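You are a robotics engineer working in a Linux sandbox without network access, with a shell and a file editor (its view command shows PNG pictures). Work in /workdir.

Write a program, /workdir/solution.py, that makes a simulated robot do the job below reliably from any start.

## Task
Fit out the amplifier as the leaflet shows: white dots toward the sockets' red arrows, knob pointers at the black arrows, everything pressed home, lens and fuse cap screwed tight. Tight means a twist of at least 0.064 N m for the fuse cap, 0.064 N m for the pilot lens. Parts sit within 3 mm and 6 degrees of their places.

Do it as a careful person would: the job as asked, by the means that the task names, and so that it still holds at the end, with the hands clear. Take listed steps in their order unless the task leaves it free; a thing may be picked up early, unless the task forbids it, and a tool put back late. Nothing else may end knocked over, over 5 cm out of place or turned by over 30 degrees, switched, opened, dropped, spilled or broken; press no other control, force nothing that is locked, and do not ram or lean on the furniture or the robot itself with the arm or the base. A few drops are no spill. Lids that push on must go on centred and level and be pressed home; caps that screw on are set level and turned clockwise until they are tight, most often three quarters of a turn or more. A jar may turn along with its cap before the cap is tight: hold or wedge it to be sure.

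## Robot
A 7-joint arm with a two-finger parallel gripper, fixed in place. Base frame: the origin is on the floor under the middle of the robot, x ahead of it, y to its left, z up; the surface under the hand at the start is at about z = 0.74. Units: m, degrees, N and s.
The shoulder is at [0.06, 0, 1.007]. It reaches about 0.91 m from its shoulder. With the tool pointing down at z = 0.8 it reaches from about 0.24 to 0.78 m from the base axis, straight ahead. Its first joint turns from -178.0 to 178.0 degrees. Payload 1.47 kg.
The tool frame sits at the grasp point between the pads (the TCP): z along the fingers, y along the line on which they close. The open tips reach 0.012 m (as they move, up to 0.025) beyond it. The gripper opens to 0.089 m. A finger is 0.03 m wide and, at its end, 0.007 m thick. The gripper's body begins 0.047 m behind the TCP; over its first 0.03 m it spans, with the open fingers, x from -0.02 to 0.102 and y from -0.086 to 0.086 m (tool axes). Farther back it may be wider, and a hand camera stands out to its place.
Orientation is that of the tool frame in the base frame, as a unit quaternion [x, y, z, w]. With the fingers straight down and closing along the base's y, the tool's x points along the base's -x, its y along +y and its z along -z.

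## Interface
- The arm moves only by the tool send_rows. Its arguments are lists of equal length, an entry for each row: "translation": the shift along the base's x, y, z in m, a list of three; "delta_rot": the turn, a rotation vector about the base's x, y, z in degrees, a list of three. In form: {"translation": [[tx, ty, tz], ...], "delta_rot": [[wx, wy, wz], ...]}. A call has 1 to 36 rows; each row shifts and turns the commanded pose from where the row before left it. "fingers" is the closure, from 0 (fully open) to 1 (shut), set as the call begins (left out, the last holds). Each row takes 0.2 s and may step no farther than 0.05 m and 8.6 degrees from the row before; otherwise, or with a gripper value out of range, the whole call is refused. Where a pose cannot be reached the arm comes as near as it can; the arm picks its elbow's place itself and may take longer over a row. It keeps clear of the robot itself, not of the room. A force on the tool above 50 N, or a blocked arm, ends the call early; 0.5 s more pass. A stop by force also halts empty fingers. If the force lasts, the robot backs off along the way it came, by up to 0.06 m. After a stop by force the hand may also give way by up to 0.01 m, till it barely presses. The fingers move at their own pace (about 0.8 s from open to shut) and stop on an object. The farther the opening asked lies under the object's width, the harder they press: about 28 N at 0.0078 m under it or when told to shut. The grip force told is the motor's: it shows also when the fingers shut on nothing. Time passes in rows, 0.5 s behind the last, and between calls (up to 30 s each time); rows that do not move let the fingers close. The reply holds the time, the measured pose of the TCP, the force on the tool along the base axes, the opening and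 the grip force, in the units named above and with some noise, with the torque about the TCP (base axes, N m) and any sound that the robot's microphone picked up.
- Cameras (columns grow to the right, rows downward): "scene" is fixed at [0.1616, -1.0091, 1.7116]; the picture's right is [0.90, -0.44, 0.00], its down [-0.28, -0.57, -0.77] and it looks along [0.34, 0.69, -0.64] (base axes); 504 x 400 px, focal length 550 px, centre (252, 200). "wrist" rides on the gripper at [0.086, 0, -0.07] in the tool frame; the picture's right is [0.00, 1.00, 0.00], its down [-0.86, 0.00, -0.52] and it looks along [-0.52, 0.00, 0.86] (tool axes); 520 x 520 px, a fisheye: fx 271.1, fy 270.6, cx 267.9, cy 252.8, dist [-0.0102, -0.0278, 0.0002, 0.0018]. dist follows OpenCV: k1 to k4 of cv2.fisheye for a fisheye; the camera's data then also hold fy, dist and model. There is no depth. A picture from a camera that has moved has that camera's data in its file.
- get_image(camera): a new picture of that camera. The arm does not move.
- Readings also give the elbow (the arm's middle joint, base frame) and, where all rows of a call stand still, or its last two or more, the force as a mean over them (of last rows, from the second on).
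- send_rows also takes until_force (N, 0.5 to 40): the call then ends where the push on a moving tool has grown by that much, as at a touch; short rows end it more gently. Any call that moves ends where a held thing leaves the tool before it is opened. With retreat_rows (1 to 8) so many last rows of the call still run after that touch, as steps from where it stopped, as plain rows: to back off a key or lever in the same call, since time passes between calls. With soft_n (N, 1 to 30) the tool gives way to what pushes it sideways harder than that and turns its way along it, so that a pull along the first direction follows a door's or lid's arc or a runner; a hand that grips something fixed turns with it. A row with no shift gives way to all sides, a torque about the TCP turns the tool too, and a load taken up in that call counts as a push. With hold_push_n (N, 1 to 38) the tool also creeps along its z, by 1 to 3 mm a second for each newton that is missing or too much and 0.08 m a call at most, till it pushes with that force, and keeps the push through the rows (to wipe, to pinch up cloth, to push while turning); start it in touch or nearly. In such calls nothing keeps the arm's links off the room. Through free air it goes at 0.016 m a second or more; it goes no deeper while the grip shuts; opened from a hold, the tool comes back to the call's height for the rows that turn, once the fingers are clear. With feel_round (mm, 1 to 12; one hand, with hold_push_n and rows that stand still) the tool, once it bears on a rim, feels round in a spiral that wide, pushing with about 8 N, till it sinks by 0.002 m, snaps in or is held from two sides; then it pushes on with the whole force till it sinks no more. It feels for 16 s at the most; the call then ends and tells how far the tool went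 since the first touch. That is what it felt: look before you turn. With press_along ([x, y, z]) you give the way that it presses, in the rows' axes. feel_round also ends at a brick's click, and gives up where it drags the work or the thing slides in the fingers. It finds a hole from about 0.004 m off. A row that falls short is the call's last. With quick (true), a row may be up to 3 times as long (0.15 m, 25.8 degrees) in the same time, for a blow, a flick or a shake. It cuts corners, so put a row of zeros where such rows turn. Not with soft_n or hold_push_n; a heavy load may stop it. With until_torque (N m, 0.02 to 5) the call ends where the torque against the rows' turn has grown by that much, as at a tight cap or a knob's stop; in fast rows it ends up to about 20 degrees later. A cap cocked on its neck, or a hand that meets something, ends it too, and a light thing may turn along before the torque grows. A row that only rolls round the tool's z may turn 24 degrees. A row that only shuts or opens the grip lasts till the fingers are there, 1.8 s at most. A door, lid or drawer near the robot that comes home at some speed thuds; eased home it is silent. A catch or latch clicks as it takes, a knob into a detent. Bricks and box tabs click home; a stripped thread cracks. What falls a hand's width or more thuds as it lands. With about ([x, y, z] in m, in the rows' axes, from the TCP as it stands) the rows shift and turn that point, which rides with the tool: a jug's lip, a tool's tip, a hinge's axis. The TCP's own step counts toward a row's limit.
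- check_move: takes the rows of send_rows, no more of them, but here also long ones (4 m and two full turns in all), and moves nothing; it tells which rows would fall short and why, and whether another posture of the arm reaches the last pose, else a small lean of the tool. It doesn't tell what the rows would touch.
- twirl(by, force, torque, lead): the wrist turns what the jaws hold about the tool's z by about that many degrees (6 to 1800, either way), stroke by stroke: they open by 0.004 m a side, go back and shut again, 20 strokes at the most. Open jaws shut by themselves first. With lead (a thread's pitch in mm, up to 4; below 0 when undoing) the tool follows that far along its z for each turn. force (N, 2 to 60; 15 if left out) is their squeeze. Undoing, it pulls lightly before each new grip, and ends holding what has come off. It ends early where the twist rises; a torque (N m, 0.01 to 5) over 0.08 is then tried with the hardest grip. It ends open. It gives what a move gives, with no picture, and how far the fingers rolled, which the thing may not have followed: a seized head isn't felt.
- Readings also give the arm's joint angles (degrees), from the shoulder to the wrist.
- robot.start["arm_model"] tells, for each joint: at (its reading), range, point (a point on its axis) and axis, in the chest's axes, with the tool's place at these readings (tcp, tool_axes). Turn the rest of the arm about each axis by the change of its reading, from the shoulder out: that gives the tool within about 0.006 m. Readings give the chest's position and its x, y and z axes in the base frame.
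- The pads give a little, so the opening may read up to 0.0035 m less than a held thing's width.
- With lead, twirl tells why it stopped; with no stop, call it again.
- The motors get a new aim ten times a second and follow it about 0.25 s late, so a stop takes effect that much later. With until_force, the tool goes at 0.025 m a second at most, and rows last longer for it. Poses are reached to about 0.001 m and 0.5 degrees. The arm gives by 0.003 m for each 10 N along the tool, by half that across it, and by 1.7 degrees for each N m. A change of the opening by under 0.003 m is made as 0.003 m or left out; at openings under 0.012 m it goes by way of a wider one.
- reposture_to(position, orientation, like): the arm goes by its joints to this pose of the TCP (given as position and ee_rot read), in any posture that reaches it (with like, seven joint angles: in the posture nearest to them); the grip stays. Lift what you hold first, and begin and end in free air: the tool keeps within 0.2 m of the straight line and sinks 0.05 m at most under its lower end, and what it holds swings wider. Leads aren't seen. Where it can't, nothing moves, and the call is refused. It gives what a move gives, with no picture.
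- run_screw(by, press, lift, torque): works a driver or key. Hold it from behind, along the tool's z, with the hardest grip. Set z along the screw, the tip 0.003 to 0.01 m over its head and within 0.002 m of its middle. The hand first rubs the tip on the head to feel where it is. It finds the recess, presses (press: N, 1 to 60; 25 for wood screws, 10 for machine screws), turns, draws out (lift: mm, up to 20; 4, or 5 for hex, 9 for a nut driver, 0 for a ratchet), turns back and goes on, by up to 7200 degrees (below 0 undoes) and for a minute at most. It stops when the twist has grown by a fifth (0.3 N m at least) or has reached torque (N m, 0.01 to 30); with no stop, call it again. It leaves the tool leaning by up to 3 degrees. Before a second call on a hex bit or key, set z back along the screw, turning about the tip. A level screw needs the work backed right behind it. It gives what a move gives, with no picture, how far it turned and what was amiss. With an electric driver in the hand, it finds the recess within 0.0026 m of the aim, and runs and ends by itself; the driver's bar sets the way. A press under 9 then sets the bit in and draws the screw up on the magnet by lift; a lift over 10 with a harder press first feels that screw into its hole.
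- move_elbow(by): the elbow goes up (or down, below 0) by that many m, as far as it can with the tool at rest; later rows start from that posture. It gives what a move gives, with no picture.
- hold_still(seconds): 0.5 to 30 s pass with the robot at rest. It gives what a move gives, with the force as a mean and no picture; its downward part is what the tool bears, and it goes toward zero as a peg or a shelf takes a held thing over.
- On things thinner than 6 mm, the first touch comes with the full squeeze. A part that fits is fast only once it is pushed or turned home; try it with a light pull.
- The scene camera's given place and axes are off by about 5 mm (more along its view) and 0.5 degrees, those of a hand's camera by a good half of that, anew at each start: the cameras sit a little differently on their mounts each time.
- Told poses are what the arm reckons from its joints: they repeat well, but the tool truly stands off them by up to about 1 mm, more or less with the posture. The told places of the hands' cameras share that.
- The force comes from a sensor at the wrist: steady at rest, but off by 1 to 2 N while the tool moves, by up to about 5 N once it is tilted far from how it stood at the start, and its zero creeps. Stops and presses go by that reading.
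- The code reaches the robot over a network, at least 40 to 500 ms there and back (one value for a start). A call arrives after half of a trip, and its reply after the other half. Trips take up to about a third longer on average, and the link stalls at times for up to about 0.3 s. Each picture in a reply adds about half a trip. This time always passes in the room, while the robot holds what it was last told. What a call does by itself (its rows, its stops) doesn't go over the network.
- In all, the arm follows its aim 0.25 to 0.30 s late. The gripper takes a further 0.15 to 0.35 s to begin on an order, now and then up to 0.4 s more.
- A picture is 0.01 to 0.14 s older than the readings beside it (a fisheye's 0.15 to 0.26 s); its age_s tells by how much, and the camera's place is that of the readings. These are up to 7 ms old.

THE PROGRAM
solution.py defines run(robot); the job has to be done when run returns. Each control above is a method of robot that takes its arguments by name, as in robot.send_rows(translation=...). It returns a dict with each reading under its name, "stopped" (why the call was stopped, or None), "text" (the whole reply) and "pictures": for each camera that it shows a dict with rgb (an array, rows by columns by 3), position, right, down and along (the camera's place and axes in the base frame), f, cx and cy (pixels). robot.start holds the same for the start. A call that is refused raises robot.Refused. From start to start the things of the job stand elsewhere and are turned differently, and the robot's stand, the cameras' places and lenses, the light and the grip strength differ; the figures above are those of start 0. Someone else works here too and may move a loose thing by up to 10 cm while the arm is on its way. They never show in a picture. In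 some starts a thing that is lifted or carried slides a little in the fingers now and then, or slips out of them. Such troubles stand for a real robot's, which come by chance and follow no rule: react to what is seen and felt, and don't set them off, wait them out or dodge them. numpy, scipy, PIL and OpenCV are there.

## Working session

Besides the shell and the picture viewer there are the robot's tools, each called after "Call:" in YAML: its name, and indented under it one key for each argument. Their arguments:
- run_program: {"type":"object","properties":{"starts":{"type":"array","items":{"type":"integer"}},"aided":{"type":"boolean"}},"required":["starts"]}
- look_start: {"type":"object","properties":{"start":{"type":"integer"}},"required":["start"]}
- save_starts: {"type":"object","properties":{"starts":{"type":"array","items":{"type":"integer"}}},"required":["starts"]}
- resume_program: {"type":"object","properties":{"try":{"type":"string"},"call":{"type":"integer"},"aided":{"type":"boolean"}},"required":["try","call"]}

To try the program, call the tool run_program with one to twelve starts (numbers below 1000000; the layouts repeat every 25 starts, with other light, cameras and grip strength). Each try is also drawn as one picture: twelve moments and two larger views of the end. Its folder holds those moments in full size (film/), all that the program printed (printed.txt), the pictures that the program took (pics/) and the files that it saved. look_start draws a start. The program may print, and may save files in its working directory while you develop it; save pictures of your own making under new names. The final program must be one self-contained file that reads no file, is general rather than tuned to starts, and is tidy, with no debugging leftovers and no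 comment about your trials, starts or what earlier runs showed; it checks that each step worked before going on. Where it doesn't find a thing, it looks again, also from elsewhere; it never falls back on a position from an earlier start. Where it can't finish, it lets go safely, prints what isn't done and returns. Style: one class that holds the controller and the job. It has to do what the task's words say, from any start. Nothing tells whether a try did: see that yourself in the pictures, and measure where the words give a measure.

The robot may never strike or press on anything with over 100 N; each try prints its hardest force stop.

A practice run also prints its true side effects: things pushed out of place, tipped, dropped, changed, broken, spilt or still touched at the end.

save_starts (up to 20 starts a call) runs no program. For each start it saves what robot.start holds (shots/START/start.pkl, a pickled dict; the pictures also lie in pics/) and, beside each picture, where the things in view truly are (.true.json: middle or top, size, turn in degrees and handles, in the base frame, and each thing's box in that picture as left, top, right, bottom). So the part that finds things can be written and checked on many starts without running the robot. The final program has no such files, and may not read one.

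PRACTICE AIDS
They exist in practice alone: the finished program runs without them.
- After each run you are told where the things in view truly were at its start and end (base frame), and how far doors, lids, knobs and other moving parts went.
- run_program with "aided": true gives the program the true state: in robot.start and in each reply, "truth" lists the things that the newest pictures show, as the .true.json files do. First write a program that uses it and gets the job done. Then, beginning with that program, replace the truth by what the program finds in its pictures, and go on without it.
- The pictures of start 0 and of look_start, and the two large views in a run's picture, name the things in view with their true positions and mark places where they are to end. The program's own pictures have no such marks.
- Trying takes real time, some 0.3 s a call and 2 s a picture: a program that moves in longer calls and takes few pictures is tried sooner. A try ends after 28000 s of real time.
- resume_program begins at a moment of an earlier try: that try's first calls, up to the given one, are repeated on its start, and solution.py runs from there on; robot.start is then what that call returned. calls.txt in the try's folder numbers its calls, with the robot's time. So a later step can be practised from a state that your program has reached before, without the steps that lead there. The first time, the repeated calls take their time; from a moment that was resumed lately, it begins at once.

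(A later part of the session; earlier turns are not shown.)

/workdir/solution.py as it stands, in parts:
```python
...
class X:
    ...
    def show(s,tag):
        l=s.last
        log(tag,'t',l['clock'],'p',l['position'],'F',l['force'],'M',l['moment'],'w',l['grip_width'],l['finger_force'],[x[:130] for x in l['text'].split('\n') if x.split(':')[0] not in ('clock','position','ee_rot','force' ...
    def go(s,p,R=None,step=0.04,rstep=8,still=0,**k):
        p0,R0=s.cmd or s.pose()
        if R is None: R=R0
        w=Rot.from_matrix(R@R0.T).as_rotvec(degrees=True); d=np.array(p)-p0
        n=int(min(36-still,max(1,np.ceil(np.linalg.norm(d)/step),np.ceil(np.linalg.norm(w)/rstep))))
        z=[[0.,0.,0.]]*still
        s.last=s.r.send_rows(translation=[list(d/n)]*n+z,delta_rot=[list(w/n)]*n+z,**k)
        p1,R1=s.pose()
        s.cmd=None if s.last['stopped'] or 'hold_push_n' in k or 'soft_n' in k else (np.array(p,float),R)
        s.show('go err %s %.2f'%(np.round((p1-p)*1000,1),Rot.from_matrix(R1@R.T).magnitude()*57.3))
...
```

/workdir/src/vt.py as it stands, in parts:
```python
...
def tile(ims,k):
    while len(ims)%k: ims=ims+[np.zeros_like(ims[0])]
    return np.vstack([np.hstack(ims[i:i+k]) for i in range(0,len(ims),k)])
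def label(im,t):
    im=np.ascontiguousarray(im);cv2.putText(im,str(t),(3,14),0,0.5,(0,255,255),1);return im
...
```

View /workdir/tmp/a.png

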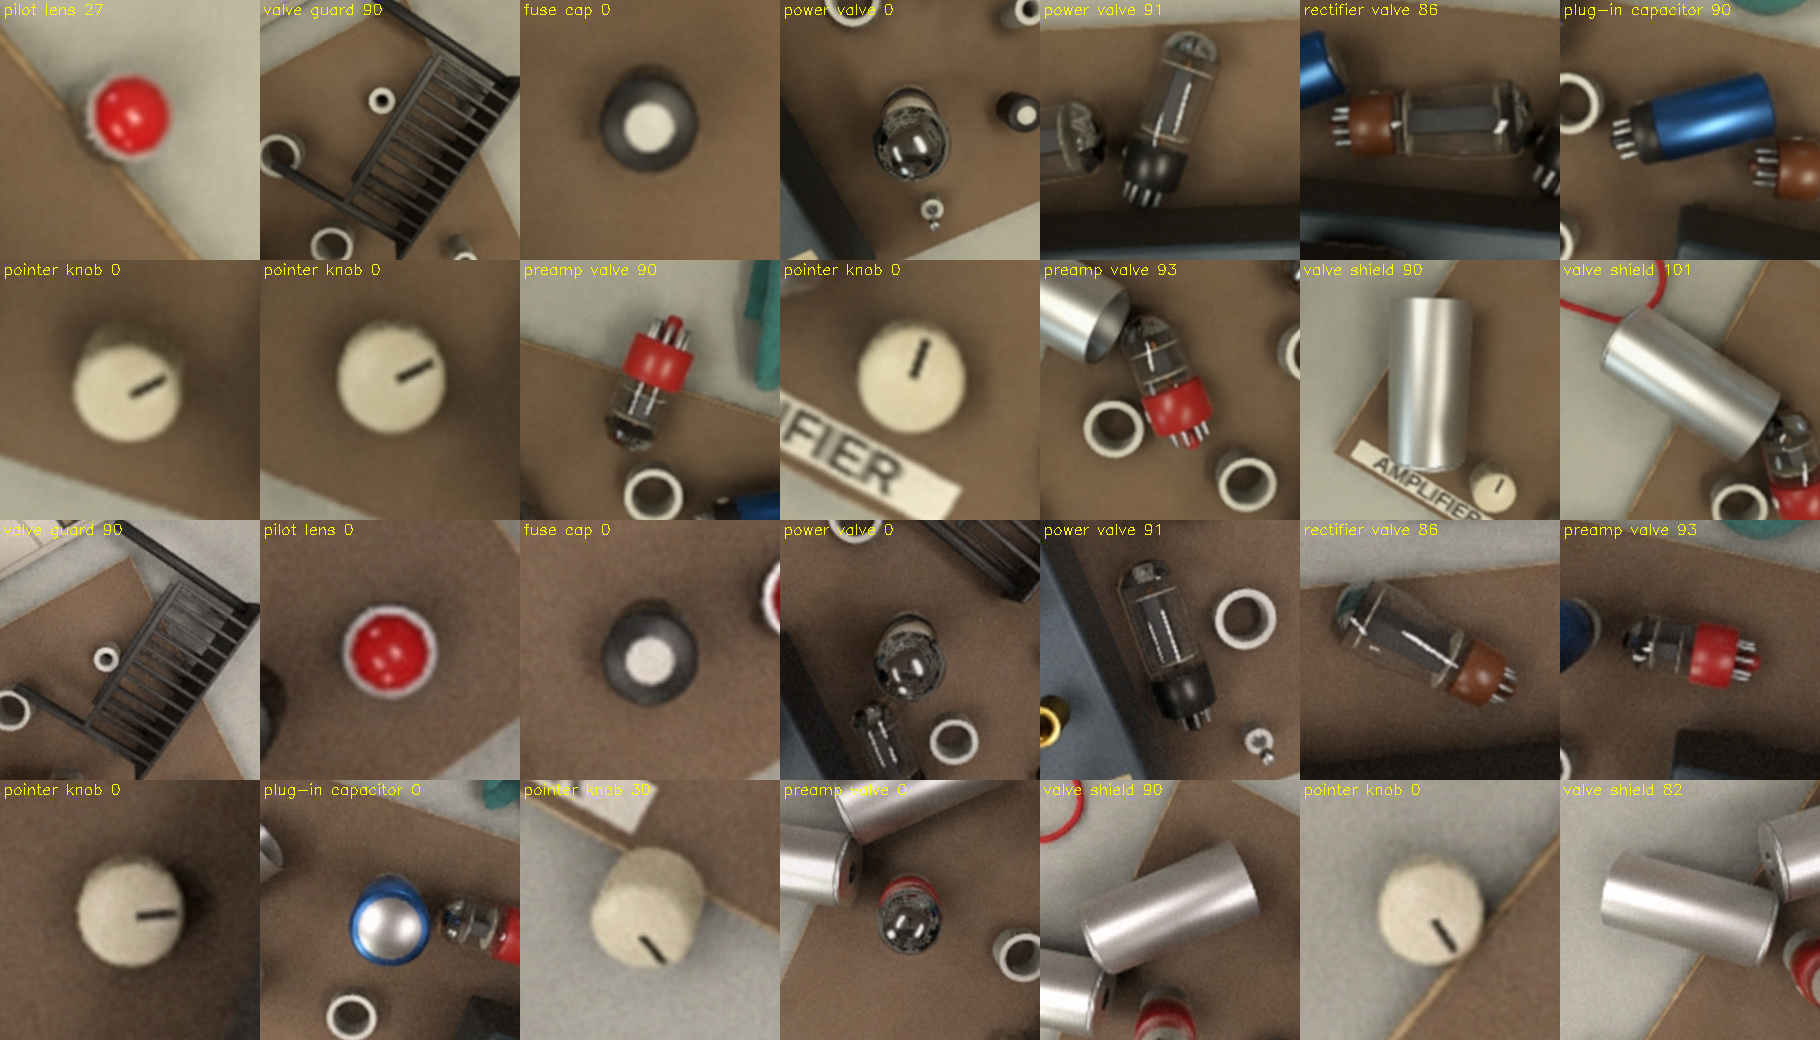

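```bash
cd /workdir
cat > src/00_head.py <<'E'
"""Fits out the valve amplifier kit, step by step as its leaflet shows.

Lengths are in mm and angles in degrees; a pose is a 4 x 4 matrix in the robot's base frame.
The kit's own frame lies under the middle of the chassis, with x to its back and y to its left.
A part's own frame lies at its foot, with z along its axis.
"""
from types import SimpleNamespace

import cv2
import numpy as np
from scipy.optimize import least_squares
from scipy.spatial.transform import Rotation

X, Y, Z = np.eye(3)

E
cat > src/10_util.py <<'E'

# ---------------------------------------------------------------------------------- geometry

def unit(v):
    v = np.asarray(v, float)
    return v / (np.linalg.norm(v, axis=-1, keepdims=True) + 1e-12)


def pose(p=(0, 0, 0), rot=np.eye(3)):
    p, rot = np.asarray(p, float), np.asarray(rot, float)
    out = np.zeros(np.broadcast_shapes(p.shape[:-1], rot.shape[:-2]) + (4, 4))
    out[..., :3, :3], out[..., :3, 3], out[..., 3, 3] = rot, p, 1
    return out


def turn(axis, degrees=1.0):
    """The pose, or poses, of a turn about an axis through the origin."""
    vector = np.asarray(axis, float) * np.asarray(degrees, float)[..., None]
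    rot = Rotation.from_rotvec(vector.reshape(-1, 3), degrees=True).as_matrix()
    return pose(rot=rot.reshape(vector.shape + (3,)))


def along(p, axis, side=X):
    """The pose at p with its z along the axis and its x as near to the side as can be."""
    z = unit(axis)
    y = unit(np.cross(z, np.asarray(side) + 1e-6 * np.array([1, 2, 3])))
    return pose(p, np.stack(np.broadcast_arrays(np.cross(y, z), y, z), -1))


def apply(frame, points):
    points = np.asarray(points, float)
    if points.ndim == 1:
        return frame[..., :3, :3] @ points + frame[..., :3, 3]
    return points @ np.swapaxes(frame[..., :3, :3], -1, -2) + frame[..., None, :3, 3]


def invert(frame):
    rot = np.swapaxes(frame[..., :3, :3], -1, -2)
    return pose(-(rot @ frame[..., :3, 3:])[..., 0], rot)


def heading(v):
    return np.degrees(np.arctan2(v[..., 1], v[..., 0]))


def level(degrees):
    a = np.radians(degrees)
    return np.stack([np.cos(a), np.sin(a), np.zeros_like(a)], -1)


def lean(v):
    return np.degrees(np.arccos(np.clip(unit(v)[..., 2], -1, 1)))


def wrap(degrees):
    return (degrees + 180) % 360 - 180


def grid(*axes):
    return [a.ravel() for a in np.meshgrid(*[np.asarray(a, float) for a in axes], indexing="ij")]


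def box(x0, x1, y0, y1, z0, z1):
    """A solid is a pose and its half sizes: three for a box, radius and half length for a cylinder."""
    return pose(((x0 + x1) / 2, (y0 + y1) / 2, (z0 + z1) / 2)), np.array([x1 - x0, y1 - y0, z1 - z0]) / 2


def cylinder(x, y, radius, z0, z1):
    return pose((x, y, (z0 + z1) / 2)), np.array([radius, (z1 - z0) / 2])


def placed(frame, solids):
    return [(frame @ at, half) for at, half in solids]


def distance(points, solids, limit=30.0):
    """Signed distance of points (..., 3) from the nearest solid, up to the limit."""
    flat = points.reshape(-1, 3).astype(np.float32)
    out = np.full(len(flat), limit, np.float32)
    low, high = flat.min(0), flat.max(0)
    for at, half in solids:
        reach = np.abs(at[:3, :3]) @ (half if len(half) == 3 else half[[0, 0, 1]]) + limit
        a, b = at[:3, 3] - reach, at[:3, 3] + reach
        if (a > high).any() or (b < low).any():
            continue
        near = np.flatnonzero((flat[:, 2] < b[2]) & (flat[:, 0] > a[0]) & (flat[:, 0] < b[0])
                              & (flat[:, 1] > a[1]) & (flat[:, 1] < b[1]))
        local = ((flat[near] - at[:3, 3]) @ at[:3, :3]).T
        if len(half) == 2:
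            local = np.stack([np.hypot(local[0], local[1]), local[2]])
        over = np.abs(local) - half[:, None]
        gap = np.sqrt((np.maximum(over, 0) ** 2).sum(0)) + np.minimum(over.max(0), 0)
        out[near] = np.minimum(out[near], gap)
    return out.reshape(points.shape[:-1])


def clearance(frames, balls, solids, limit=20.0):
    """The least gap between the solids and balls (x, y, z, radius) that ride on each of the frames."""
    gaps = distance(apply(frames, balls[:, :3]), solids, limit + balls[:, 3].max()) - balls[:, 3]
    return np.minimum(gaps.min(-1), limit)


# ---------------------------------------------------------------------------------- the arm

LINKS = np.array([[0, 0, 0], [0, 0, 293], [52.5, 0, 0], [-77.5, 0, 342.5], [0, 0, 0], [-76, 0, 97], [0, 0, 149.8]])
JOINT_LOW = np.array([-170, -110, -170, 29, -168, -90, -168])
JOINT_HIGH = np.array([170, 112, 170, 175, 168, 160, 168])
HALF_TURN = turn(Z, 180)


def forward(shoulder, joints):
    """The tool's pose and the places of the seven joints."""
    frame, places = pose(shoulder), []
    for i, link in enumerate(LINKS):
        frame = frame @ turn(Y if i % 2 else Z, joints[..., i])
        places.append(frame[..., :3, 3])
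        frame = frame @ pose(link)
    return frame @ HALF_TURN, np.stack(places, -2)


def arm_plane(shoulder, tools, roll):
    """For given angles of the last joint: the first, second and fourth joint and the wrist's axis."""
    c, s = np.cos(roll)[..., None], np.sin(roll)[..., None]
    x, y, z, p = (tools[..., :3, i] for i in range(4))
    wrist = p - shoulder - (LINKS[5, 2] + LINKS[6, 2]) * z - LINKS[5, 0] * (s * y - c * x)
    upper, fore = 1j * LINKS[2, 0] + LINKS[1, 2], 1j * LINKS[3, 0] + LINKS[3, 2]
    goal = 1j * np.hypot(wrist[..., 0], wrist[..., 1]) + wrist[..., 2]
    bend = (abs(goal) ** 2 - abs(upper) ** 2 - abs(fore) ** 2) / (2 * abs(upper) * abs(fore))
    elbow = np.arccos(np.clip(bend, -1, 1)) + np.angle(upper / fore)
    pitch = np.angle(goal / (upper + fore * np.exp(1j * elbow)))
    swing = np.arctan2(wrist[..., 1], wrist[..., 0])
    axis = -s * x - c * y
    ahead = axis[..., 0] * np.cos(swing) + axis[..., 1] * np.sin(swing)
    return swing, pitch, elbow, axis, ahead * np.sin(pitch + elbow) + axis[..., 2] * np.cos(pitch + elbow)


def inverse(shoulder, tools):
    """All postures with the elbow up that reach the tool poses, and the pose that each belongs to."""
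    rolls = np.radians(np.linspace(JOINT_LOW[6], JOINT_HIGH[6], 29))
    skew = arm_plane(shoulder, tools[:, None], rolls)[4]
    which, step = np.nonzero(skew[:, :-1] * skew[:, 1:] <= 0)
    tools, low, high, sign = tools[which], rolls[step], rolls[step + 1], np.sign(skew[which, step])
    for _ in range(12):
        roll = (low + high) / 2
        swing, pitch, elbow, axis, skew = arm_plane(shoulder, tools, roll)
        low, high = np.where(skew * sign > 0, roll, low), np.where(skew * sign > 0, high, roll)
    fore = (turn(Z, np.degrees(swing)) @ turn(Y, np.degrees(pitch + elbow)))[:, :3, :3]
    axis, z = np.einsum("nij,ni->nj", fore, axis), np.einsum("nij,ni->nj", fore, tools[:, :3, 2])
    twist = np.arctan2(-axis[:, 0], axis[:, 1])
    nod = np.arctan2(z[:, 0] * np.cos(twist) + z[:, 1] * np.sin(twist), z[:, 2])
    joints = np.degrees(np.stack([swing, pitch, 0 * swing, elbow, twist, nod, roll], -1))
    good = ((joints > JOINT_LOW) & (joints < JOINT_HIGH)).all(1) & (np.abs(joints[:, 5]) > 14)
    return joints[good], which[good]


def arm_balls(places):
    """Centres and radii of balls that cover the arm from its elbow to its flange."""
    fore = [places[..., 3, :] + t * (places[..., 5, :] - places[..., 3, :]) for t in np.linspace(0, 1, 6)]
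    wrist = [places[..., 5, :] + t * (places[..., 6, :] - places[..., 5, :]) for t in (0.3, 0.6)]
    return np.stack(fore + wrist, -2), np.array([85, 90, 85, 80, 80, 80, 75, 60])


def fingertips(opening):
    """How far the tips reach beyond the grasp point."""
    return np.sqrt(55 ** 2 - (opening / 2 - 9) ** 2) - 30.3


def hand_balls(opening):
    """Balls (x, y, z, radius) in the tool frame that cover the fingers, the gripper and the camera."""
    inner, tip = opening / 2, fingertips(opening)
    finger = [(x, inner + 3.5, tip - back, 3.5) for x in (-12, -4, 4, 12) for back in (3, 10, 16)]
    finger += [(x, inner + 5.5, tip - back, 5.5) for x in (-10, 0, 10) for back in (24, 33)]
    finger += [(x, inner + out, tip - back, 9) for x in (-8, 8) for out, back in ((10, 44), (18, 53), (26, 61))]
    finger += [(0, 36 + 0.75 * inner, tip - 78, 15), (0, 38 + 0.4 * inner, -88, 16)]
    body = [(0, y, z, r) for y in (-28, 0, 28) for z, r in ((-68, 23), (-95, 28))]
    body += [(0, y, -122, 36) for y in (-12, 12)] + [(0, 0, -150, 43), (0, 0, -178, 56), (-38, 0, -103, 22)]
    body += [(92, 0, -82, 22), (68, 0, -105, 12), (52, 0, -120, 12)]
    return np.array(finger + [(x, -y, z, r) for x, y, z, r in finger] + body)


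# ---------------------------------------------------------------------------------- pictures

def project(view, points):
    """Pixel columns and rows of points in a view."""
    local = (points - view.pose[:3, 3]) @ view.pose[:3, :3]
    x, y, z = local[..., 0], local[..., 1], local[..., 2]
    if view.dist is None:
        scale = 1 / np.maximum(z, 1e-3)
    else:
        r = np.hypot(x, y) + 1e-9
        t = np.minimum(np.arctan2(r, z), 1.6)
        k, t2 = view.dist, t * t
        scale = t * (1 + t2 * (k[0] + t2 * (k[1] + t2 * (k[2] + t2 * k[3])))) / r
    return np.stack([view.fx * x * scale + view.cx, view.fy * y * scale + view.cy], -1)


def sample(image, pixels):
    """An image's values at pixels (..., 2); zero outside of it."""
    count = pixels.size // 2
    flat = np.zeros((-(-count // 1024) * 1024, 2), np.float32)
    flat[:count] = pixels.reshape(-1, 2)
    values = cv2.remap(image, flat.reshape(-1, 1024, 2), None, cv2.INTER_LINEAR)
    return values.reshape(len(flat), -1)[:count].reshape(pixels.shape[:-1] + image.shape[2:])


def plan_view(frame, half_x, half_y, step):
    """A raster of points in a frame's x-y plane, with rows along x and columns along y."""
    x, y = np.meshgrid(np.arange(-half_x, half_x + 1e-6, step), np.arange(-half_y, half_y + 1e-6, step), indexing="ij")
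    return apply(frame, np.stack([x, y, 0 * x], -1))

E
cat > t_ik.py <<'E'
exec(open('src/00_head.py').read()+open('src/10_util.py').read())
import time,pickle
np.set_printoptions(precision=2,suppress=True,linewidth=160)
S=np.array([60,0,1007.])
rng=np.random.default_rng(0)
q=rng.uniform([-60,-20,0,35,-160,-80,-160],[60,90,0,150,160,150,160],(3000,7))
T,_=forward(S,q)
t=time.time();J,w=inverse(S,T);print(time.time()-t,len(J),len(set(w)))
T2,_=forward(S,J);print(np.abs(T2-T[w]).max((0,2)))
ok=np.zeros(3000,bool);ok[w[np.abs(J-q[w]).max(1)<1]]=True;print(ok[np.abs(q[:,5])>15].mean())
for s in (0,3):
    st=pickle.load(open(f'shots/{s}/start.pkl','rb'))
    print(forward(S,np.array(st['joint angles']))[0][:3,3],st['position'],st['chest position'],st['chest axes'])
print(set(tuple(np.round(pickle.load(open(f'shots/{s}/start.pkl','rb'))['chest position'],3)) for s in range(30)))
print(st['arm_model'])
print(fingertips(np.array([0,30,60,89.])))
E
python3 t_ik.py
```

```text
0.04987788200378418 3829 2806
[0.05 0.07 0.02 0.  ]
0.9988562714449104
[ 422.57   47.6  1051.77] [0.4228, 0.0476, 1.0519] [-0.0001, 0.0, 1.007] [[1.0, -0.0002, 0.0], [0.0002, 1.0, 0.0], [0.0, 0.0, 1.0]]
[ 459.17   55.91 1046.84] [0.4594, 0.0558, 1.0468] [-0.0001, -0.0001, 1.0069] [[1.0, -0.0002, 0.0], [0.0002, 1.0, 0.0], [0.0, 0.0, 1.0]]
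{(np.float64(-0.0), np.float64(0.0), np.float64(1.007))}
{'at': [48.49, -18.48, -34.88, 118.87, -10.73, 76.69, -162.49], 'range': [[-175.0, 175.0], [-116.0, 118.0], [-175.0, 175.0], [-3.0, 181.0], [-175.0, 175.0], [-95.0, 178.0], [-175.0, 175.0]], 'point': [[0.06, 0.0, 0.0], [0.06, 0.0, 0.0], [-0.0016, -0.0695, 0.2779], [0.048, -0.0589, 0.2915], [0.3869, 0.033, 0.2868], [0.3869, 0.033, 0.2868], [0.4594, 0.0558, 0.1898]], 'axis': [[0.0, 0.0, 1.0], [-0.7488, 0.6628, 0.0], [-0.2101, -0.2373, 0.9484], [-0.2548, 0.9499, 0.1813], [0.928, 0.2929, -0.2302], [-0.3009, 0.9537, 0.0001], [0.0001, 0.0002, -1.0]], 'slides': [False, False, False, False, False, False, False], 'tcp': [0.4594, 0.0559, 0.04], 'tool_axes': [[-1.0, -0.0001, -0.0001], [-0.0001, 1.0, 0.0002], [0.0001, 0.0002, -1.0]]}
[23.96 24.37 20.53 11.71]
```

```bash
cd /workdir; python3 - <<'E'
import cv2,sys,pickle
sys.path.insert(0,'src');from vt import *
C=pickle.load(open('tmp/C6.pkl','rb'))
O=np.array([0.565,-0.02,0])
for n,c in C.items(): print(n,((np.array(c['position'])-O)*1000).round(),np.round(c['along'],2),end='; ')
def T(n,x,y,z,size=0.16,step=0.01): return label(top(C[n],O+[x,y,z],size,520,step),'%s %s'%(n,(x,y,z)))
ims=[T('v0',0.06,-0.11,0.87),T('v4',0.06,-0.11,0.87),T('v1',0.06,-0.11,0.803),T('v5',0.06,0.11,0.87),T('v0',-0.05,-0.1,0.803),T('v3',-0.05,-0.1,0.803)]
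cv2.imwrite('tmp/a.png',tile(ims,3))
E
```

```text
v0 [  44. -148.  988.] [-0.52  0.   -0.85]; v1 [   6. -196.  989.] [-0.08  0.51 -0.85]; v2 [ -43. -176.  989.] [ 0.45  0.26 -0.86]; v3 [ -46. -129.  988.] [ 0.45 -0.26 -0.85]; v4 [   2. -103.  989.] [-0.09 -0.51 -0.85]; v5 [ 43.   1. 989.] [-0.52  0.   -0.86]; v6 [  6. -46. 989.] [-0.09  0.51 -0.86]; v7 [-44. -25. 989.] [ 0.45  0.26 -0.86]; v8 [-47.  21. 989.] [ 0.45 -0.26 -0.86]; v9 [  2.  47. 989.] [-0.09 -0.51 -0.86]; v10 [ 43. 152. 989.] [-0.51  0.   -0.86]; v11 [  8. 104. 988.] [-0.09  0.51 -0.85]; v12 [-43. 124. 989.] [ 0.44  0.26 -0.86]; v13 [-46. 171. 988.] [ 0.45 -0.26 -0.86]; v14 [  2. 197. 989.] [-0.09 -0.51 -0.86]; s15 [-197. -320.  896.] [ 0.86  0.31 -0.4 ]; s16 [-198. -191.  895.] [ 0.86  0.31 -0.4 ]; s17 [-197. -100.  896.] [ 0.86  0.31 -0.4 ]; s18 [-197.   19.  897.] [ 0.86  0.31 -0.41]; s19 [-197.  110.  896.] [ 0.86  0.31 -0.4 ]; s20 [-197.  229.  896.] [ 0.86  0.31 -0.4 ]; c21 [ -17. -108.  933.] [-0.52 -0.   -0.86]; c22 [-17. -58. 934.] [-0.52  0.   -0.85]; c23 [-17.  23. 933.] [-0.52  0.   -0.85]; c24 [-17. 122. 933.] [-0.52  0.   -0.86]; 
```

View /workdir/tmp/a.png

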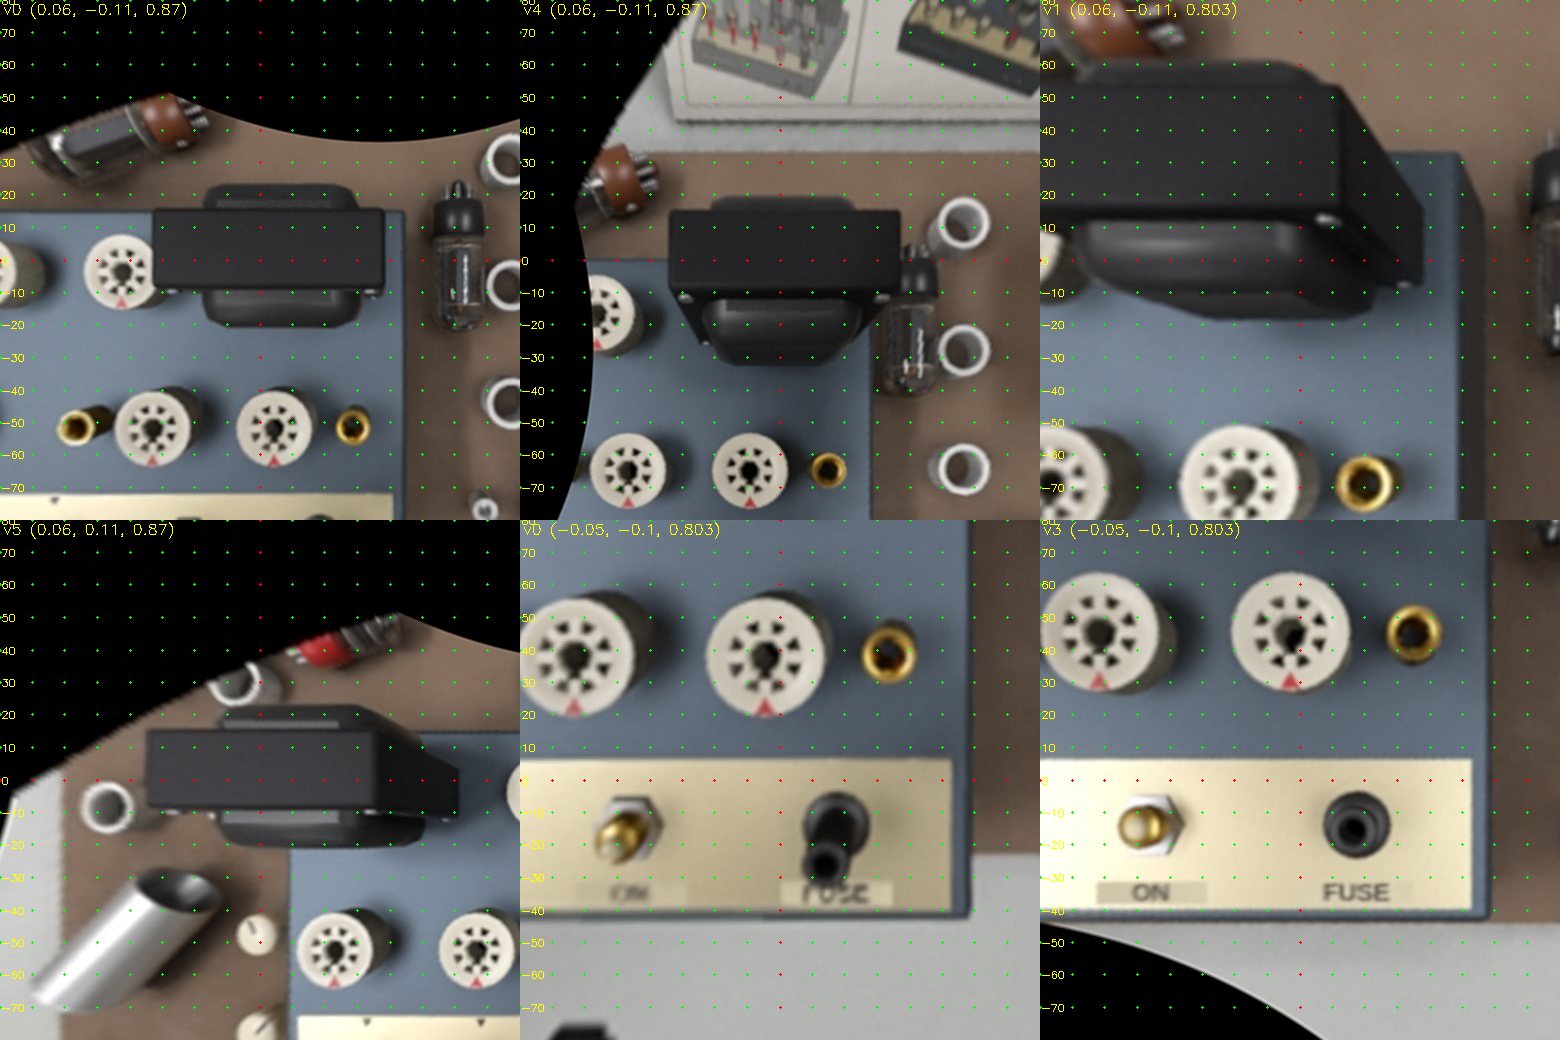

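```bash
cd /workdir; cat > src/20_kit.py <<'E'

# ---------------------------------------------------------------------------------- the kit

TABLE, BOARD, PLATE, SOCKET_TOP = 740.0, 748.0, 803.0, 817.5
PANEL = (-90.0, -43.5, -152.5, 152.5)
SOCKETS = [(61.5, -32), (61.5, 32), (-8.5, 125), (-8.5, 62), (-8.5, -46), (-8.5, -100)]
BUSHES = [(-8.5, -11), (-8.5, -135)]
SHAFTS = [(-63.5, 120), (-63.5, 65), (-63.5, 10)]
LAMP, HOLDER = (-63.5, -50), (-63.5, -118)
RINGS = [(60, 225), (60, 300), (135, 225), (-10, -225), (60, -225), (135, -225)]
POSTS = [(13, -305), (137, -305)]
FUSE_STAND = (-75, -210)

GROUND = [box(-1500, 1500, -1500, 1500, 600, TABLE), box(-110, 190, -350, 350, 700, BOARD)]
HOLDERS = ([cylinder(x, y, 14.5, BOARD, 761) for x, y in RINGS] + [cylinder(x, y, 7.5, BOARD, 774) for x, y in POSTS]
           + [cylinder(*FUSE_STAND, 7.5, BOARD, 760)])
CHASSIS = [box(-95, 95, -160, 160, BOARD, PLATE),
           box(50, 76, 75, 147, PLATE, 870), box(50, 76, -147, -75, PLATE, 870),
           box(37, 89, 83, 139, PLATE, 862), box(37, 89, -139, -83, PLATE, 862)]
FITTINGS = ([cylinder(x, y, 17.3, PLATE, SOCKET_TOP) for x, y in SOCKETS]
            + [cylinder(x, y, 7.5, PLATE, 817) for x, y in BUSHES] + [cylinder(x, y, 3.2, PLATE, 820) for x, y in SHAFTS]
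            + [cylinder(*LAMP, 6.5, PLATE, 818), cylinder(*HOLDER, 6.5, PLATE, 823)])
SURROUNDINGS = [box(215, 410, -495, -72, TABLE, 1005), box(215, 380, 0, 180, TABLE, 840),
                box(-400, 400, 470, 900, TABLE, 1010)]

E
cat > src/30_control.py <<'E'

class Trouble(Exception):
    """A step didn't go as planned."""


class AmplifierJob:
    """The controller and the job."""

    def __init__(self, robot):
        self.robot = robot
        self.reading = robot.start
        self.shoulder = 1000 * np.array(robot.start["chest position"]) + [60, 0, 0]
        self.aim = self.tool()
        self.opening = 1000 * robot.start["grip_width"]
        self.mount = invert(self.tool()) @ self.camera_pose(robot.start["pictures"]["wrist"])
        self.eye = np.eye(4)
        self.bench = self.amp = None
        self.parts = []
        self.load = np.zeros((0, 4))

    # ------------------------------------------------------------------------------ readings and moves

    def tool(self):
        return pose(1000 * np.array(self.reading["position"]), Rotation.from_quat(self.reading["ee_rot"]).as_matrix())

    def joints(self):
        return np.array(self.reading["joint angles"], float)

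    def width(self):
        return 1000 * self.reading["grip_width"]

    def rest(self, seconds=0.5):
        self.reading = self.robot.hold_still(seconds=seconds)
        return np.array(self.reading["force"])

    def move(self, goal, step=20.0, turn_step=6.0, still=0, **options):
        """Goes straight to the goal; tells whether the call was stopped on the way."""
        shift = (goal - self.aim)[:3, 3]
        rotation = Rotation.from_matrix(goal[:3, :3] @ self.aim[:3, :3].T).as_rotvec(degrees=True)
        count = int(np.clip(np.ceil(max(np.linalg.norm(shift) / step, np.linalg.norm(rotation) / turn_step)), 1, 36 - still))
        idle = [[0.0, 0.0, 0.0]] * still
        self.reading = self.robot.send_rows(translation=[(shift / count / 1000).tolist()] * count + idle,
                                            delta_rot=[(rotation / count).tolist()] * count + idle, **options)
        stopped = bool(self.reading["stopped"])
        self.aim = self.tool() if stopped or "hold_push_n" in options or "soft_n" in options else goal
        return stopped

    def shift(self, by, **options):
        return self.move(pose(by) @ self.aim, **options)

    def grip(self, opening):
        opening = float(np.clip(opening, 0, 89))
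        self.move(self.aim, fingers=1 - opening / 89)
        self.opening = max(opening, min(self.width(), 89))

    # ------------------------------------------------------------------------------ planning

    def solids(self, without=()):
        """Everything that the arm could hit."""
        out = placed(self.bench, GROUND + HOLDERS + SURROUNDINGS) + placed(self.amp, CHASSIS + FITTINGS)
        for part in self.parts:
            if part.at is not None and not any(part is other for other in without):
                out += placed(part.at, part.kind.solids)
        return out

    def arm_gap(self, joints, solids, limit=20.0):
        centres, radii = arm_balls(forward(self.shoulder, joints)[1])
        return np.minimum((distance(centres, solids, limit + radii.max()) - radii).min(-1), limit)

    def postures(self, tools, solids):
        """For each tool pose the handiest posture that keeps the arm clear, and how unhandy it is."""
        joints, which = inverse(self.shoulder, tools)
        best, effort = np.zeros((len(tools), 7)), np.full(len(tools), np.inf)
        if len(joints):
            slack = np.minimum(joints - JOINT_LOW, JOINT_HIGH - joints)
            cost = (np.abs(joints - self.joints()).max(1) / 300 + np.abs(joints[:, 4]) / 150
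                    + np.maximum(1 - slack / 15, 0).sum(1) + np.maximum(1 - np.abs(joints[:, 5]) / 35, 0) * 2)
            cost[self.arm_gap(joints, solids) < 3] = np.inf
            order = np.argsort(-cost)
            best[which[order]], effort[which[order]] = joints[order], cost[order]
        return best, effort

    def path_gap(self, start, end, solids):
        steps = np.linspace(start, end, int(np.abs(end - start).max() / 1.5) + 3)
        balls = np.vstack([hand_balls(self.opening), self.load])
        return np.minimum(clearance(forward(self.shoulder, steps)[0], balls, solids), self.arm_gap(steps, solids))

    def route(self, goal, solids):
        """Postures that lead to the goal clear of the solids, low ones before high ones."""
        start, best = self.joints(), (-np.inf, None)
        needed = min(12.0, *(self.path_gap(end, end, solids)[0] - 0.5 for end in (start, goal)))
        rise = np.eye(7)[1]
        for first, last in sorted(zip(*grid(*[(0, 5, 10, 16, 24, 36)] * 2)), key=lambda p: max(p) + 0.3 * sum(p)):
            stops = [start - first * rise] * bool(first) + [goal - last * rise] * bool(last) + [goal]
            gaps = np.concatenate([self.path_gap(a, b, solids) for a, b in zip([start] + stops, stops)])
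            wanted = np.minimum(12.0, needed + np.minimum(np.arange(len(gaps)), np.arange(len(gaps))[::-1]))
            margin = (gaps - wanted).min()
            if margin >= 0:
                return stops
            if margin > best[0] and gaps.min() > min(needed, 2.0):
                best = margin, stops
        if best[1] is None:
            raise Trouble("no clear way for the arm")
        return best[1]

    def swing(self, goal, depth=0):
        """One move by the joints, in halves where it would stray from the straight line."""
        start = self.joints()
        path = forward(self.shoulder, np.linspace(start, goal, 15))[0]
        points = path[:, :3, 3]
        direct = (np.linalg.norm(points - np.linspace(points[0], points[-1], 15), axis=1).max() < 120
                  and points[:, 2].min() > points[[0, -1], 2].min() - 30)
        if direct or depth > 2:
            try:
                self.reading = self.robot.reposture_to(
                    position=(points[-1] / 1000).tolist(), like=goal.tolist(),
                    orientation=Rotation.from_matrix(path[-1, :3, :3]).as_quat().tolist())
            except self.robot.Refused as refusal:
                if depth > 2:
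                    raise Trouble(f"the arm refused a move: {refusal}")
            else:
                self.aim = self.tool() if self.reading["stopped"] else path[-1]
                if self.reading["stopped"]:
                    raise Trouble(f"a move was stopped: {self.reading['stopped']}")
                return
        self.swing((start + goal) / 2, depth + 1)
        self.swing(goal, depth + 1)

    def travel(self, goal, solids):
        for stop in self.route(goal, solids):
            self.swing(stop)

E
cat > src/40_camera.py <<'E'
    # ------------------------------------------------------------------------------ cameras

    @staticmethod
    def camera_pose(picture):
        axes = Rotation.from_matrix(np.transpose([picture["right"], picture["down"], picture["along"]]))
        return pose(1000 * np.array(picture["position"]), axes.as_matrix())

    def make_view(self, picture):
        """A picture with its camera's data, and a mask of the pixels that show the room."""
        rgb = np.asarray(picture["rgb"], np.float32)
        told, on_hand = self.camera_pose(picture), picture.get("model") == "fisheye"
        view = SimpleNamespace(rgb=rgb, told=told, pose=told @ self.eye if on_hand else told, fx=picture["f"],
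                               fy=picture.get("fy", picture["f"]), cx=picture["cx"], cy=picture["cy"],
                               dist=picture["dist"] if on_hand else None, tool=self.tool())
        mask = np.ones(rgb.shape[:2], np.uint8)
        if on_hand:
            dark = cv2.blur(rgb.max(2), (3, 3)) < 6
            labels = cv2.connectedComponents(dark.astype(np.uint8))[1]
            corners = np.isin(labels, labels[[0, 0, -1, -1], [0, -1, 0, -1]]) & dark
            mask[cv2.dilate(corners.astype(np.uint8), np.ones((9, 9))) > 0] = 0
            for side in (-1, 1):
                inner = np.vstack([grid((-16, 16), (0, 8), (0, -20)), grid((-16, 16), (0, 13), (-21, -40))]).T
                for corner in (inner[:, :3], inner[:, 3:], np.transpose(grid((-18, 18), (0, 45), (-40, -90)))):
                    edge = (corner + [0, self.width() / 2 - 1, fingertips(self.width()) + 1]) * [1, side, 1]
                    hull = cv2.convexHull(project(view, apply(view.tool, edge)).astype(np.int32))
                    cv2.fillConvexPoly(mask, hull, 0)
            mask[int(project(view, apply(view.tool, (20, 0, -45)))[1]) - 4:] = 0
        view.mask = mask.astype(np.float32)
        return view

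    def snap(self, camera="wrist"):
        self.rest()
        return self.make_view(self.robot.get_image(camera=camera)["pictures"][camera])

    def look(self, target, reach, solids, sight=-Z, apart_from=(), spin=None):
        """Takes a picture of the target from about that far, along about that line of sight."""
        azimuth, slant, extra, roll = grid(np.arange(0, 360, 30), (0, 15, 30, 45), (1, 1.25, 1.6), np.arange(0, 360, 30))
        keep = (slant > 0) | (azimuth == 0)
        azimuth, slant, extra, roll = azimuth[keep], slant[keep], extra[keep], roll[keep]
        lines = (along((0, 0, 0), sight) @ turn(Z, azimuth) @ turn(Y, slant))[:, :3, 2]
        eyes = target - (reach * extra)[:, None] * lines
        tools = along(eyes, lines, level(roll)) @ invert(along(self.mount[:3, 3], (-0.3, 0, 1)))
        joints, cost = self.postures(tools, solids)
        cost += slant / 12 + (extra - 1) * 5 + np.maximum(lean(-tools[:, :3, 2]) - 45, 0) / 15
        cost += np.where(clearance(tools, np.vstack([hand_balls(self.opening), self.load]), solids) < 15, np.inf, 0)
        rays = np.linspace(eyes, target - 45 * lines, 14, axis=1)
        cost += 0.4 * np.maximum(15 - distance(rays, solids).min(1), 0)
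        for view in apart_from:
            apart = np.degrees(np.arccos(np.clip(lines @ unit(target - view.pose[:3, 3]), -1, 1)))
            cost += np.maximum(32 - apart, 0) / 4
        if spin is not None:
            cost += np.abs(wrap(joints[:, 6] - spin)) / 20
        best = np.argmin(cost)
        if not np.isfinite(cost[best]):
            raise Trouble("no place for the camera")
        self.travel(joints[best], solids)
        return self.snap()

    # ------------------------------------------------------------------------------ finding the kit

    @staticmethod
    def match_chassis(view, centre, radius, yaws, step):
        """The best fit of the chassis's top to a view near a place: its score and pose."""
        x, y = plan_view(np.eye(4), 96, 160, step)[..., :2].transpose(2, 0, 1)
        model = np.tile(np.float32([75, 90, 110]), x.shape + (1,))
        model[(x > PANEL[0]) & (x < PANEL[1]) & (np.abs(y) < PANEL[3])] = 215, 200, 155
        model[(x > 37) & (x < 89) & (np.abs(np.abs(y) - 111) < 35)] = 40, 40, 42
        for sx, sy in SOCKETS:
            model[np.hypot(x - sx, y - sy) < 17] = 190, 185, 172
        model, best = cv2.GaussianBlur(model, (0, 0), 1.0), (-1.0, None)
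        for yaw in yaws:
            frame = pose((centre[0], centre[1], 0)) @ turn(Z, yaw)
            pixels = project(view, plan_view(frame @ pose((0, 0, PLATE + 5)), 96 + radius, 160 + radius, step))
            plan = cv2.GaussianBlur(sample(view.rgb, pixels), (0, 0), 0.8)
            seen = cv2.matchTemplate(sample(view.mask, pixels), np.ones(x.shape, np.float32), cv2.TM_CCORR) / x.size
            score = np.where(seen > 0.6, cv2.matchTemplate(plan, model, cv2.TM_CCOEFF_NORMED), 0)
            i, j = np.unravel_index(np.argmax(score), score.shape)
            if score[i, j] > best[0]:
                best = score[i, j], frame @ pose((i * step - radius, j * step - radius, 0))
        return best

    def chassis_edges(self, view, amp, reach):
        """Rim points of the gold panel and the empty sockets, their outward normals and where the view shows them."""
        x0, x1, y0, y1 = PANEL
        rim = [(x, y, PLATE + 0.4, side, 0, 0) for x, side in ((x0, -1), (x1, 1)) for y in np.linspace(y0 + 6, y1 - 6, 40)]
        rim += [(x, y, PLATE + 0.4, 0, side, 0) for y, side in ((y0, -1), (y1, 1)) for x in np.linspace(x0 + 5, x1 - 5, 12)]
        rim += [(*((x, y, SOCKET_TOP) + 17.25 * out), *out) for x, y in SOCKETS for out in level(np.arange(-150.0, 151, 15))]
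        rim = np.array(rim)
        points, eye = apply(amp, rim[:, :3]), view.pose[:3, 3]
        pixels = project(view, points)
        tangent = unit(project(view, points + np.cross(Z, rim[:, 3:]) @ amp[:3, :3].T) - pixels)
        normal = tangent[:, ::-1] * [-1, 1]
        offsets = np.arange(-reach - 1, reach + 1.01, 0.25)
        line = pixels[:, None] + offsets[:, None] * normal[:, None]
        profile = sum(sample(view.rgb[..., :2].sum(2), line + k * tangent[:, None]) for k in (-1, 0, 1)) / 6
        fall = cv2.GaussianBlur(profile[:, :-8] - profile[:, 8:], (9, 1), 2.0)
        peak = np.clip(fall.argmax(1), 1, fall.shape[1] - 2)
        a, b, c = (fall[np.arange(len(fall)), peak + k] for k in (-1, 0, 1))
        found = offsets[peak + 4] + 0.125 * (a - c) / np.minimum(a - 2 * b + c, -1e-6)
        blockers = placed(amp, CHASSIS[1:] + FITTINGS[6:]) + [
            solid for part in self.parts if part.at is not None for solid in placed(part.at, part.kind.solids)]
        rays = points[:, None] + np.arange(3, 150, 6)[:, None] * unit(eye - points)[:, None]
        good = ((b > 12) & (b >= a) & (b >= c) & (sample(view.mask, line).min(1) > 0.99)
                & (distance(rays, blockers).min(1) > 2) & (lean(eye - points) < 60))
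        return rim[good, :3], normal[good], (pixels + found[:, None] * normal)[good]

    def register(self, views, amp, calibrate=False):
        """Fits the chassis's pose, and if asked the hand camera's mount, to edges in the views."""
        def unpack(v):
            return amp @ pose(v[:3]) @ turn(Z, v[3]), pose(v[5:8]) @ turn(v[8:]) if calibrate else self.eye

        def misfit(v):
            frame, eye = unpack(v)
            out = []
            for view, (rim, normal, pixels) in zip(views, edges):
                view.pose = view.told @ eye
                out.append(((project(view, apply(frame, rim)) - pixels) * normal).sum(1) + v[4])
            return np.concatenate(out + [v * stiffness])

        stiffness = np.array([0.01, 0.01, 1 if calibrate else 3, 0.01, 1] + [0.3, 0.3, 0.3, 1, 1, 1] * calibrate)
        v = np.zeros(len(stiffness))
        for reach in (10, 6, 3, 2) if calibrate else (6, 3, 2):
            frame, eye = unpack(v)
            for view in views:
                view.pose = view.told @ eye
            edges = [self.chassis_edges(view, frame, reach) for view in views]
            v = least_squares(misfit, v, loss="cauchy", f_scale=reach / 5).x
        errors = np.abs(misfit(v)[:-len(v)])
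        if (errors < 1).sum() < max(30, 0.6 * len(errors)):
            raise Trouble("the chassis isn't seen well")
        self.fit_info = v, len(errors), np.median(errors), (errors < 1).mean()
        return unpack(v)

    def find_kit(self):
        """Finds the chassis in the room, then measures it and the hand camera's mount from close by."""
        views = [self.make_view(picture) for picture in self.robot.start["pictures"].values()]
        for attempt in range(4):
            score, frame = max((self.match_chassis(view, (450, 0), 600, np.arange(0, 360, 5), 6) for view in views),
                               key=lambda match: match[0])
            self.bench = self.amp = frame
            try:
                if score > 0.5:
                    return self.measure_kit()
            except Trouble:
                pass
            slab = [box(-1500, 1500, -1500, 1500, 600, 1010)]
            views = [self.look(500 * level(50.0 * (attempt - 1)) + TABLE * Z, 420, slab), self.snap("scene")]
        raise Trouble("the amplifier wasn't found")

    def measure_kit(self):
        solids = self.solids() + placed(self.bench, [box(-500, 500, -600, 600, 600, 865)])
        views = [self.look(apply(self.amp, (0, 0, PLATE)), 260, solids)]
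        score, frame = self.match_chassis(views[0], self.amp[:2, 3], 48, heading(self.amp[:, 0]) + np.arange(-6, 7), 2)
        if score < 0.5:
            raise Trouble("the chassis isn't where it seemed to be")
        self.bench = self.amp = frame
        for y, sight, spin in ((60, (0.4, 0, -1), 140), (-60, (0.4, 0, -1), -140), (-60, (0, 0.4, -1), -70), (60, (0, -0.4, -1), 70)):
            views.append(self.look(apply(frame, (-20, y, PLATE)), 190, solids, frame[:3, :3] @ sight, spin=spin))
        self.amp, self.eye = self.register(views, frame, calibrate=True)
        self.bench = self.amp
        return views

E
cat > src/dev.py <<'E'

import pickle, time, os, traceback
np.set_printoptions(precision=1, suppress=True, linewidth=200)
cv2.setNumThreads(1)
def log(*a):
    with open('log.txt', 'a') as f: print(*a, file=f)
SKIP = ('clock', 'position', 'ee_rot', 'force', 'moment', 'grip_width', 'finger_force', 'joint angles', 'elbow', 'chest position', 'chest axes', "joints allow a turn about the tool's z of")
class Proxy:
    def __init__(s, robot):
        s.r = robot; s.start = robot.start; s.Refused = robot.Refused; s.n = 0; s.pics = 0; s.truth = robot.start.get('truth'); s.last = robot.start; s.job = None
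        pickle.dump(dict(robot.start), open('start.pkl', 'wb'))
    def __getattr__(s, name):
        f = getattr(s.r, name)
        def call(**k):
            try: o = f(**k)
            except s.Refused as e:
                log('   REFUSED', name, str(e)[:200]); raise
            s.n += 1
            if o.get('truth'): s.truth = o['truth']
            if name == 'get_image':
                with open('views.pkl', 'ab') as g: pickle.dump((s.n, dict(o), {a: b for a, b in s.last.items() if a != 'pictures'}), g)
                log('   #%d pic%d %s' % (s.n, s.pics, k['camera'])); s.pics += 1
                return o
            if 'position' in o: s.last = o
            extra = [x[:140] for x in o['text'].split('\n') if x.split(':')[0] not in SKIP and not x.startswith('mean force')]
            if name != 'hold_still' and 'position' in o:
                p = 1000 * np.array(o['position'])
                if s.job is not None and s.job.amp is not None: p = apply(invert(s.job.amp), p)
                opts = {a: (round(b, 3) if isinstance(b, float) else b) for a, b in k.items() if a not in ('translation', 'delta_rot', 'position', 'orientation', 'like')}
                if name == 'reposture_to':
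                    log('   #%d t%.0f swing K%s q%s dq%.0f' % (s.n, o['clock'], p.round(), np.round(o['joint angles']).astype(int), np.abs(np.array(o['joint angles']) - k['like']).max()), extra or '')
                else:
                    log('   #%d t%.0f %s K%s F%s w%.1f/%.0f' % (s.n, o['clock'], name[:5], p, np.array(o['force']), 1000 * o['grip_width'], o['finger_force']), opts or '', extra or '')
            return o
        return call
E
cat > build.sh <<'E'
#!/bin/sh
# build.sh [experiment file]: without one, the clean program
if [ -n "$1" ]; then cat src/[0-8]*.py src/dev.py "$1" > solution.py; else cat src/[0-9]*.py > solution.py; fi
python3 -m py_compile solution.py && wc -l solution.py
E
cat > off.py <<'E'
import glob,sys,pickle,json,time,os
exec(''.join(open(f).read() for f in sorted(glob.glob('/workdir/src/[0-8]*.py'))))
np.set_printoptions(precision=1,suppress=True,linewidth=200)
cv2.setNumThreads(1)
class Fake:
    class Refused(Exception): pass
    def __init__(s,start): s.start=start
def load_views(run):
    out=[]
    with open(run+'/views.pkl','rb') as f:
        while True:
            try: out.append(pickle.load(f))
            except EOFError: return out
def tile(ims,k):
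    h=max(i.shape[0] for i in ims);w=max(i.shape[1] for i in ims)
    ims=[np.pad(i,((0,h-i.shape[0]),(0,w-i.shape[1]),(0,0))) for i in ims]
    while len(ims)%k: ims=ims+[np.zeros_like(ims[0])]
    return np.vstack([np.hstack(ims[i:i+k]) for i in range(0,len(ims),k)])
def label(im,t,y=14):
    im=np.ascontiguousarray(np.clip(im,0,255).astype(np.uint8));cv2.putText(im,str(t),(3,y),0,0.45,(255,255,0),1);return im
def save(im,name='a'): cv2.imwrite('/workdir/tmp/%s.png'%name,np.clip(im,0,255).astype(np.uint8)[:,:,::-1])
E
cat > t_kit.py <<'E'
from off import *
for s in range(30):
    st=pickle.load(open(f'shots/{s}/start.pkl','rb'));j=AmplifierJob(Fake(st));t=time.time()
    o=[]
    for n,p in st['pictures'].items():
        sc,f=j.match_chassis(j.make_view(p),(450,0),600,np.arange(0,360,5),6);o.append('%s %.2f %s %.0f'%(n,sc,f[:2,3],heading(f[:,0])))
    print(s,o,'%.1fs'%(time.time()-t))
E
python3 t_kit.py
```

```text
0 ['scene 0.85 [576.   0.] 0', 'wrist 0.85 [564. -18.] 0'] 1.7s
1 ['scene 0.89 [ 564. -210.] 0', 'wrist 0.65 [176.1 -67.5] 170'] 1.7s
2 ['scene 0.76 [618.  -6.] 0', 'wrist 0.68 [192. -42.] 180'] 1.7s
3 ['scene 0.87 [ 618. -156.] 0', 'wrist 0.79 [ 612. -180.] 0'] 1.8s
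4 ['scene 0.85 [ 576. -204.] 0', 'wrist 0.81 [ 564. -222.] 0'] 1.5s
5 ['scene 0.89 [558. -18.] 0', 'wrist 0.81 [564. -24.] 0'] 1.7s
6 ['scene 0.79 [576.   0.] 0', 'wrist 0.87 [564. -18.] 0'] 1.4s
7 ['scene 0.88 [570.  36.] 0', 'wrist 0.82 [558.  24.] 0'] 1.6s
8 ['scene 0.86 [576. -24.] 0', 'wrist 0.79 [558. -24.] 0'] 1.5s
9 ['scene 0.83 [564.  -6.] 0', 'wrist 0.86 [564. -24.] 0'] 1.6s
10 ['scene 0.84 [ 576. -108.] 0', 'wrist 0.73 [ 558. -120.] 0'] 1.6s
11 ['scene 0.88 [570. -12.] 0', 'wrist 0.83 [564. -36.] 0'] 1.6s
12 ['scene 0.90 [558. -30.] 0', 'wrist 0.83 [564. -18.] 0'] 1.7s
13 ['scene 0.88 [612.  36.] 0', 'wrist 0.84 [612.  24.] 0'] 1.6s
14 ['scene 0.81 [630.  24.] 180', 'wrist 0.68 [984. 528.] 180'] 1.6s
15 ['scene 0.80 [ 483.9 -398.8] -45', 'wrist 0.84 [ 492.4 -373.4] -45'] 1.7s
16 ['scene 0.88 [564.  84.] 0', 'wrist 0.87 [564.  78.] 0'] 1.7s
17 ['scene 0.86 [552. -24.] 0', 'wrist 0.85 [564. -24.] 0'] 1.8s
18 ['scene 0.85 [570.  84.] 0', 'wrist 0.83 [564.  78.] 0'] 1.6s
19 ['scene 0.88 [ 618. -114.] 0', 'wrist 0.70 [ 612. -114.] 0'] 1.6s
20 ['scene 0.84 [570. -72.] 0', 'wrist 0.80 [558. -66.] 0'] 1.6s
21 ['scene 0.79 [ 630. -162.] 0', 'wrist 0.81 [ 612. -174.] 0'] 1.5s
22 ['scene 0.85 [ 564. -126.] 0', 'wrist 0.77 [ 564. -120.] 0'] 1.4s
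23 ['scene 0.85 [ 570. -120.] 0', 'wrist 0.84 [ 564. -126.] 0'] 1.5s
24 ['scene 0.83 [570. 174.] 0', 'wrist 0.85 [564. 180.] 0'] 1.5s
25 ['scene 0.84 [564. -24.] 0', 'wrist 0.88 [570. -18.] 0'] 1.7s
26 ['scene 0.86 [ 576. -234.] 0', 'wrist 0.65 [ 559.5 -219.3] 5'] 1.6s
27 ['scene 0.89 [612. -12.] 0', 'wrist 0.80 [612. -18.] 0'] 1.7s
28 ['scene 0.77 [ 606. -168.] 0', 'wrist 0.76 [ 612. -168.] 0'] 1.8s
29 ['scene 0.85 [ 558. -210.] 0', 'wrist 0.83 [ 570. -228.] 0'] 1.8s
```

```bash
cd /workdir; sed -i 's/if score > 0.5:/if score > 0.6:/; s/if score < 0.5:/if score < 0.7:/' src/40_camera.py; mkdir -p exp; cat > exp/survey.py <<'E'

def run(robot):
    r = Proxy(robot); j = AmplifierJob(r); r.job = j
    t = time.process_time()
    try:
        j.find_kit()
        log('KIT', j.amp[:3, 3], heading(j.amp[:, 0]), j.fit_info, time.process_time() - t)
        pickle.dump((j.amp, j.eye), open('cal.pkl', 'wb'))
        solids = j.solids() + placed(j.bench, [box(-500, 500, -600, 600, 600, 855)])
        things = {}
        for x, y in ((-110, 0), (-110, 290), (160, 290), (170, 0), (150, -280), (-110, -280)):
            j.look(apply(j.bench, (x, y, BOARD)), 310, solids)
            for th in r.truth: things[(th['name'], tuple(np.round(np.array(th['centre']) / 0.002)))] = th
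        log('SURVEYED', time.process_time() - t)
        todo = [th for th in things.values() if max(th['size']) < 0.15 and any(k in th['name'] for k in ('valve', 'capacitor', 'lens', 'knob', 'fuse'))]
        todo.sort(key=lambda th: th['centre'][1])
        pickle.dump(todo, open('todo.pkl', 'wb'))
        for th in todo:
            if 'cartridge' in th['name']: continue
            log('PART', th['name'], th['centre'])
            p = 1000 * np.array(th['centre'])
            v = j.look(p, 190, solids)
            if max(th['size']) > 0.05 or 'lens' in th['name']: j.look(p, 190, solids, apart_from=[v])
    except Exception:
        log(traceback.format_exc()); print(traceback.format_exc()[-300:])
    log('CPU', time.process_time() - t)
E
sh build.sh exp/survey.py
```

```text
605 solution.py
```

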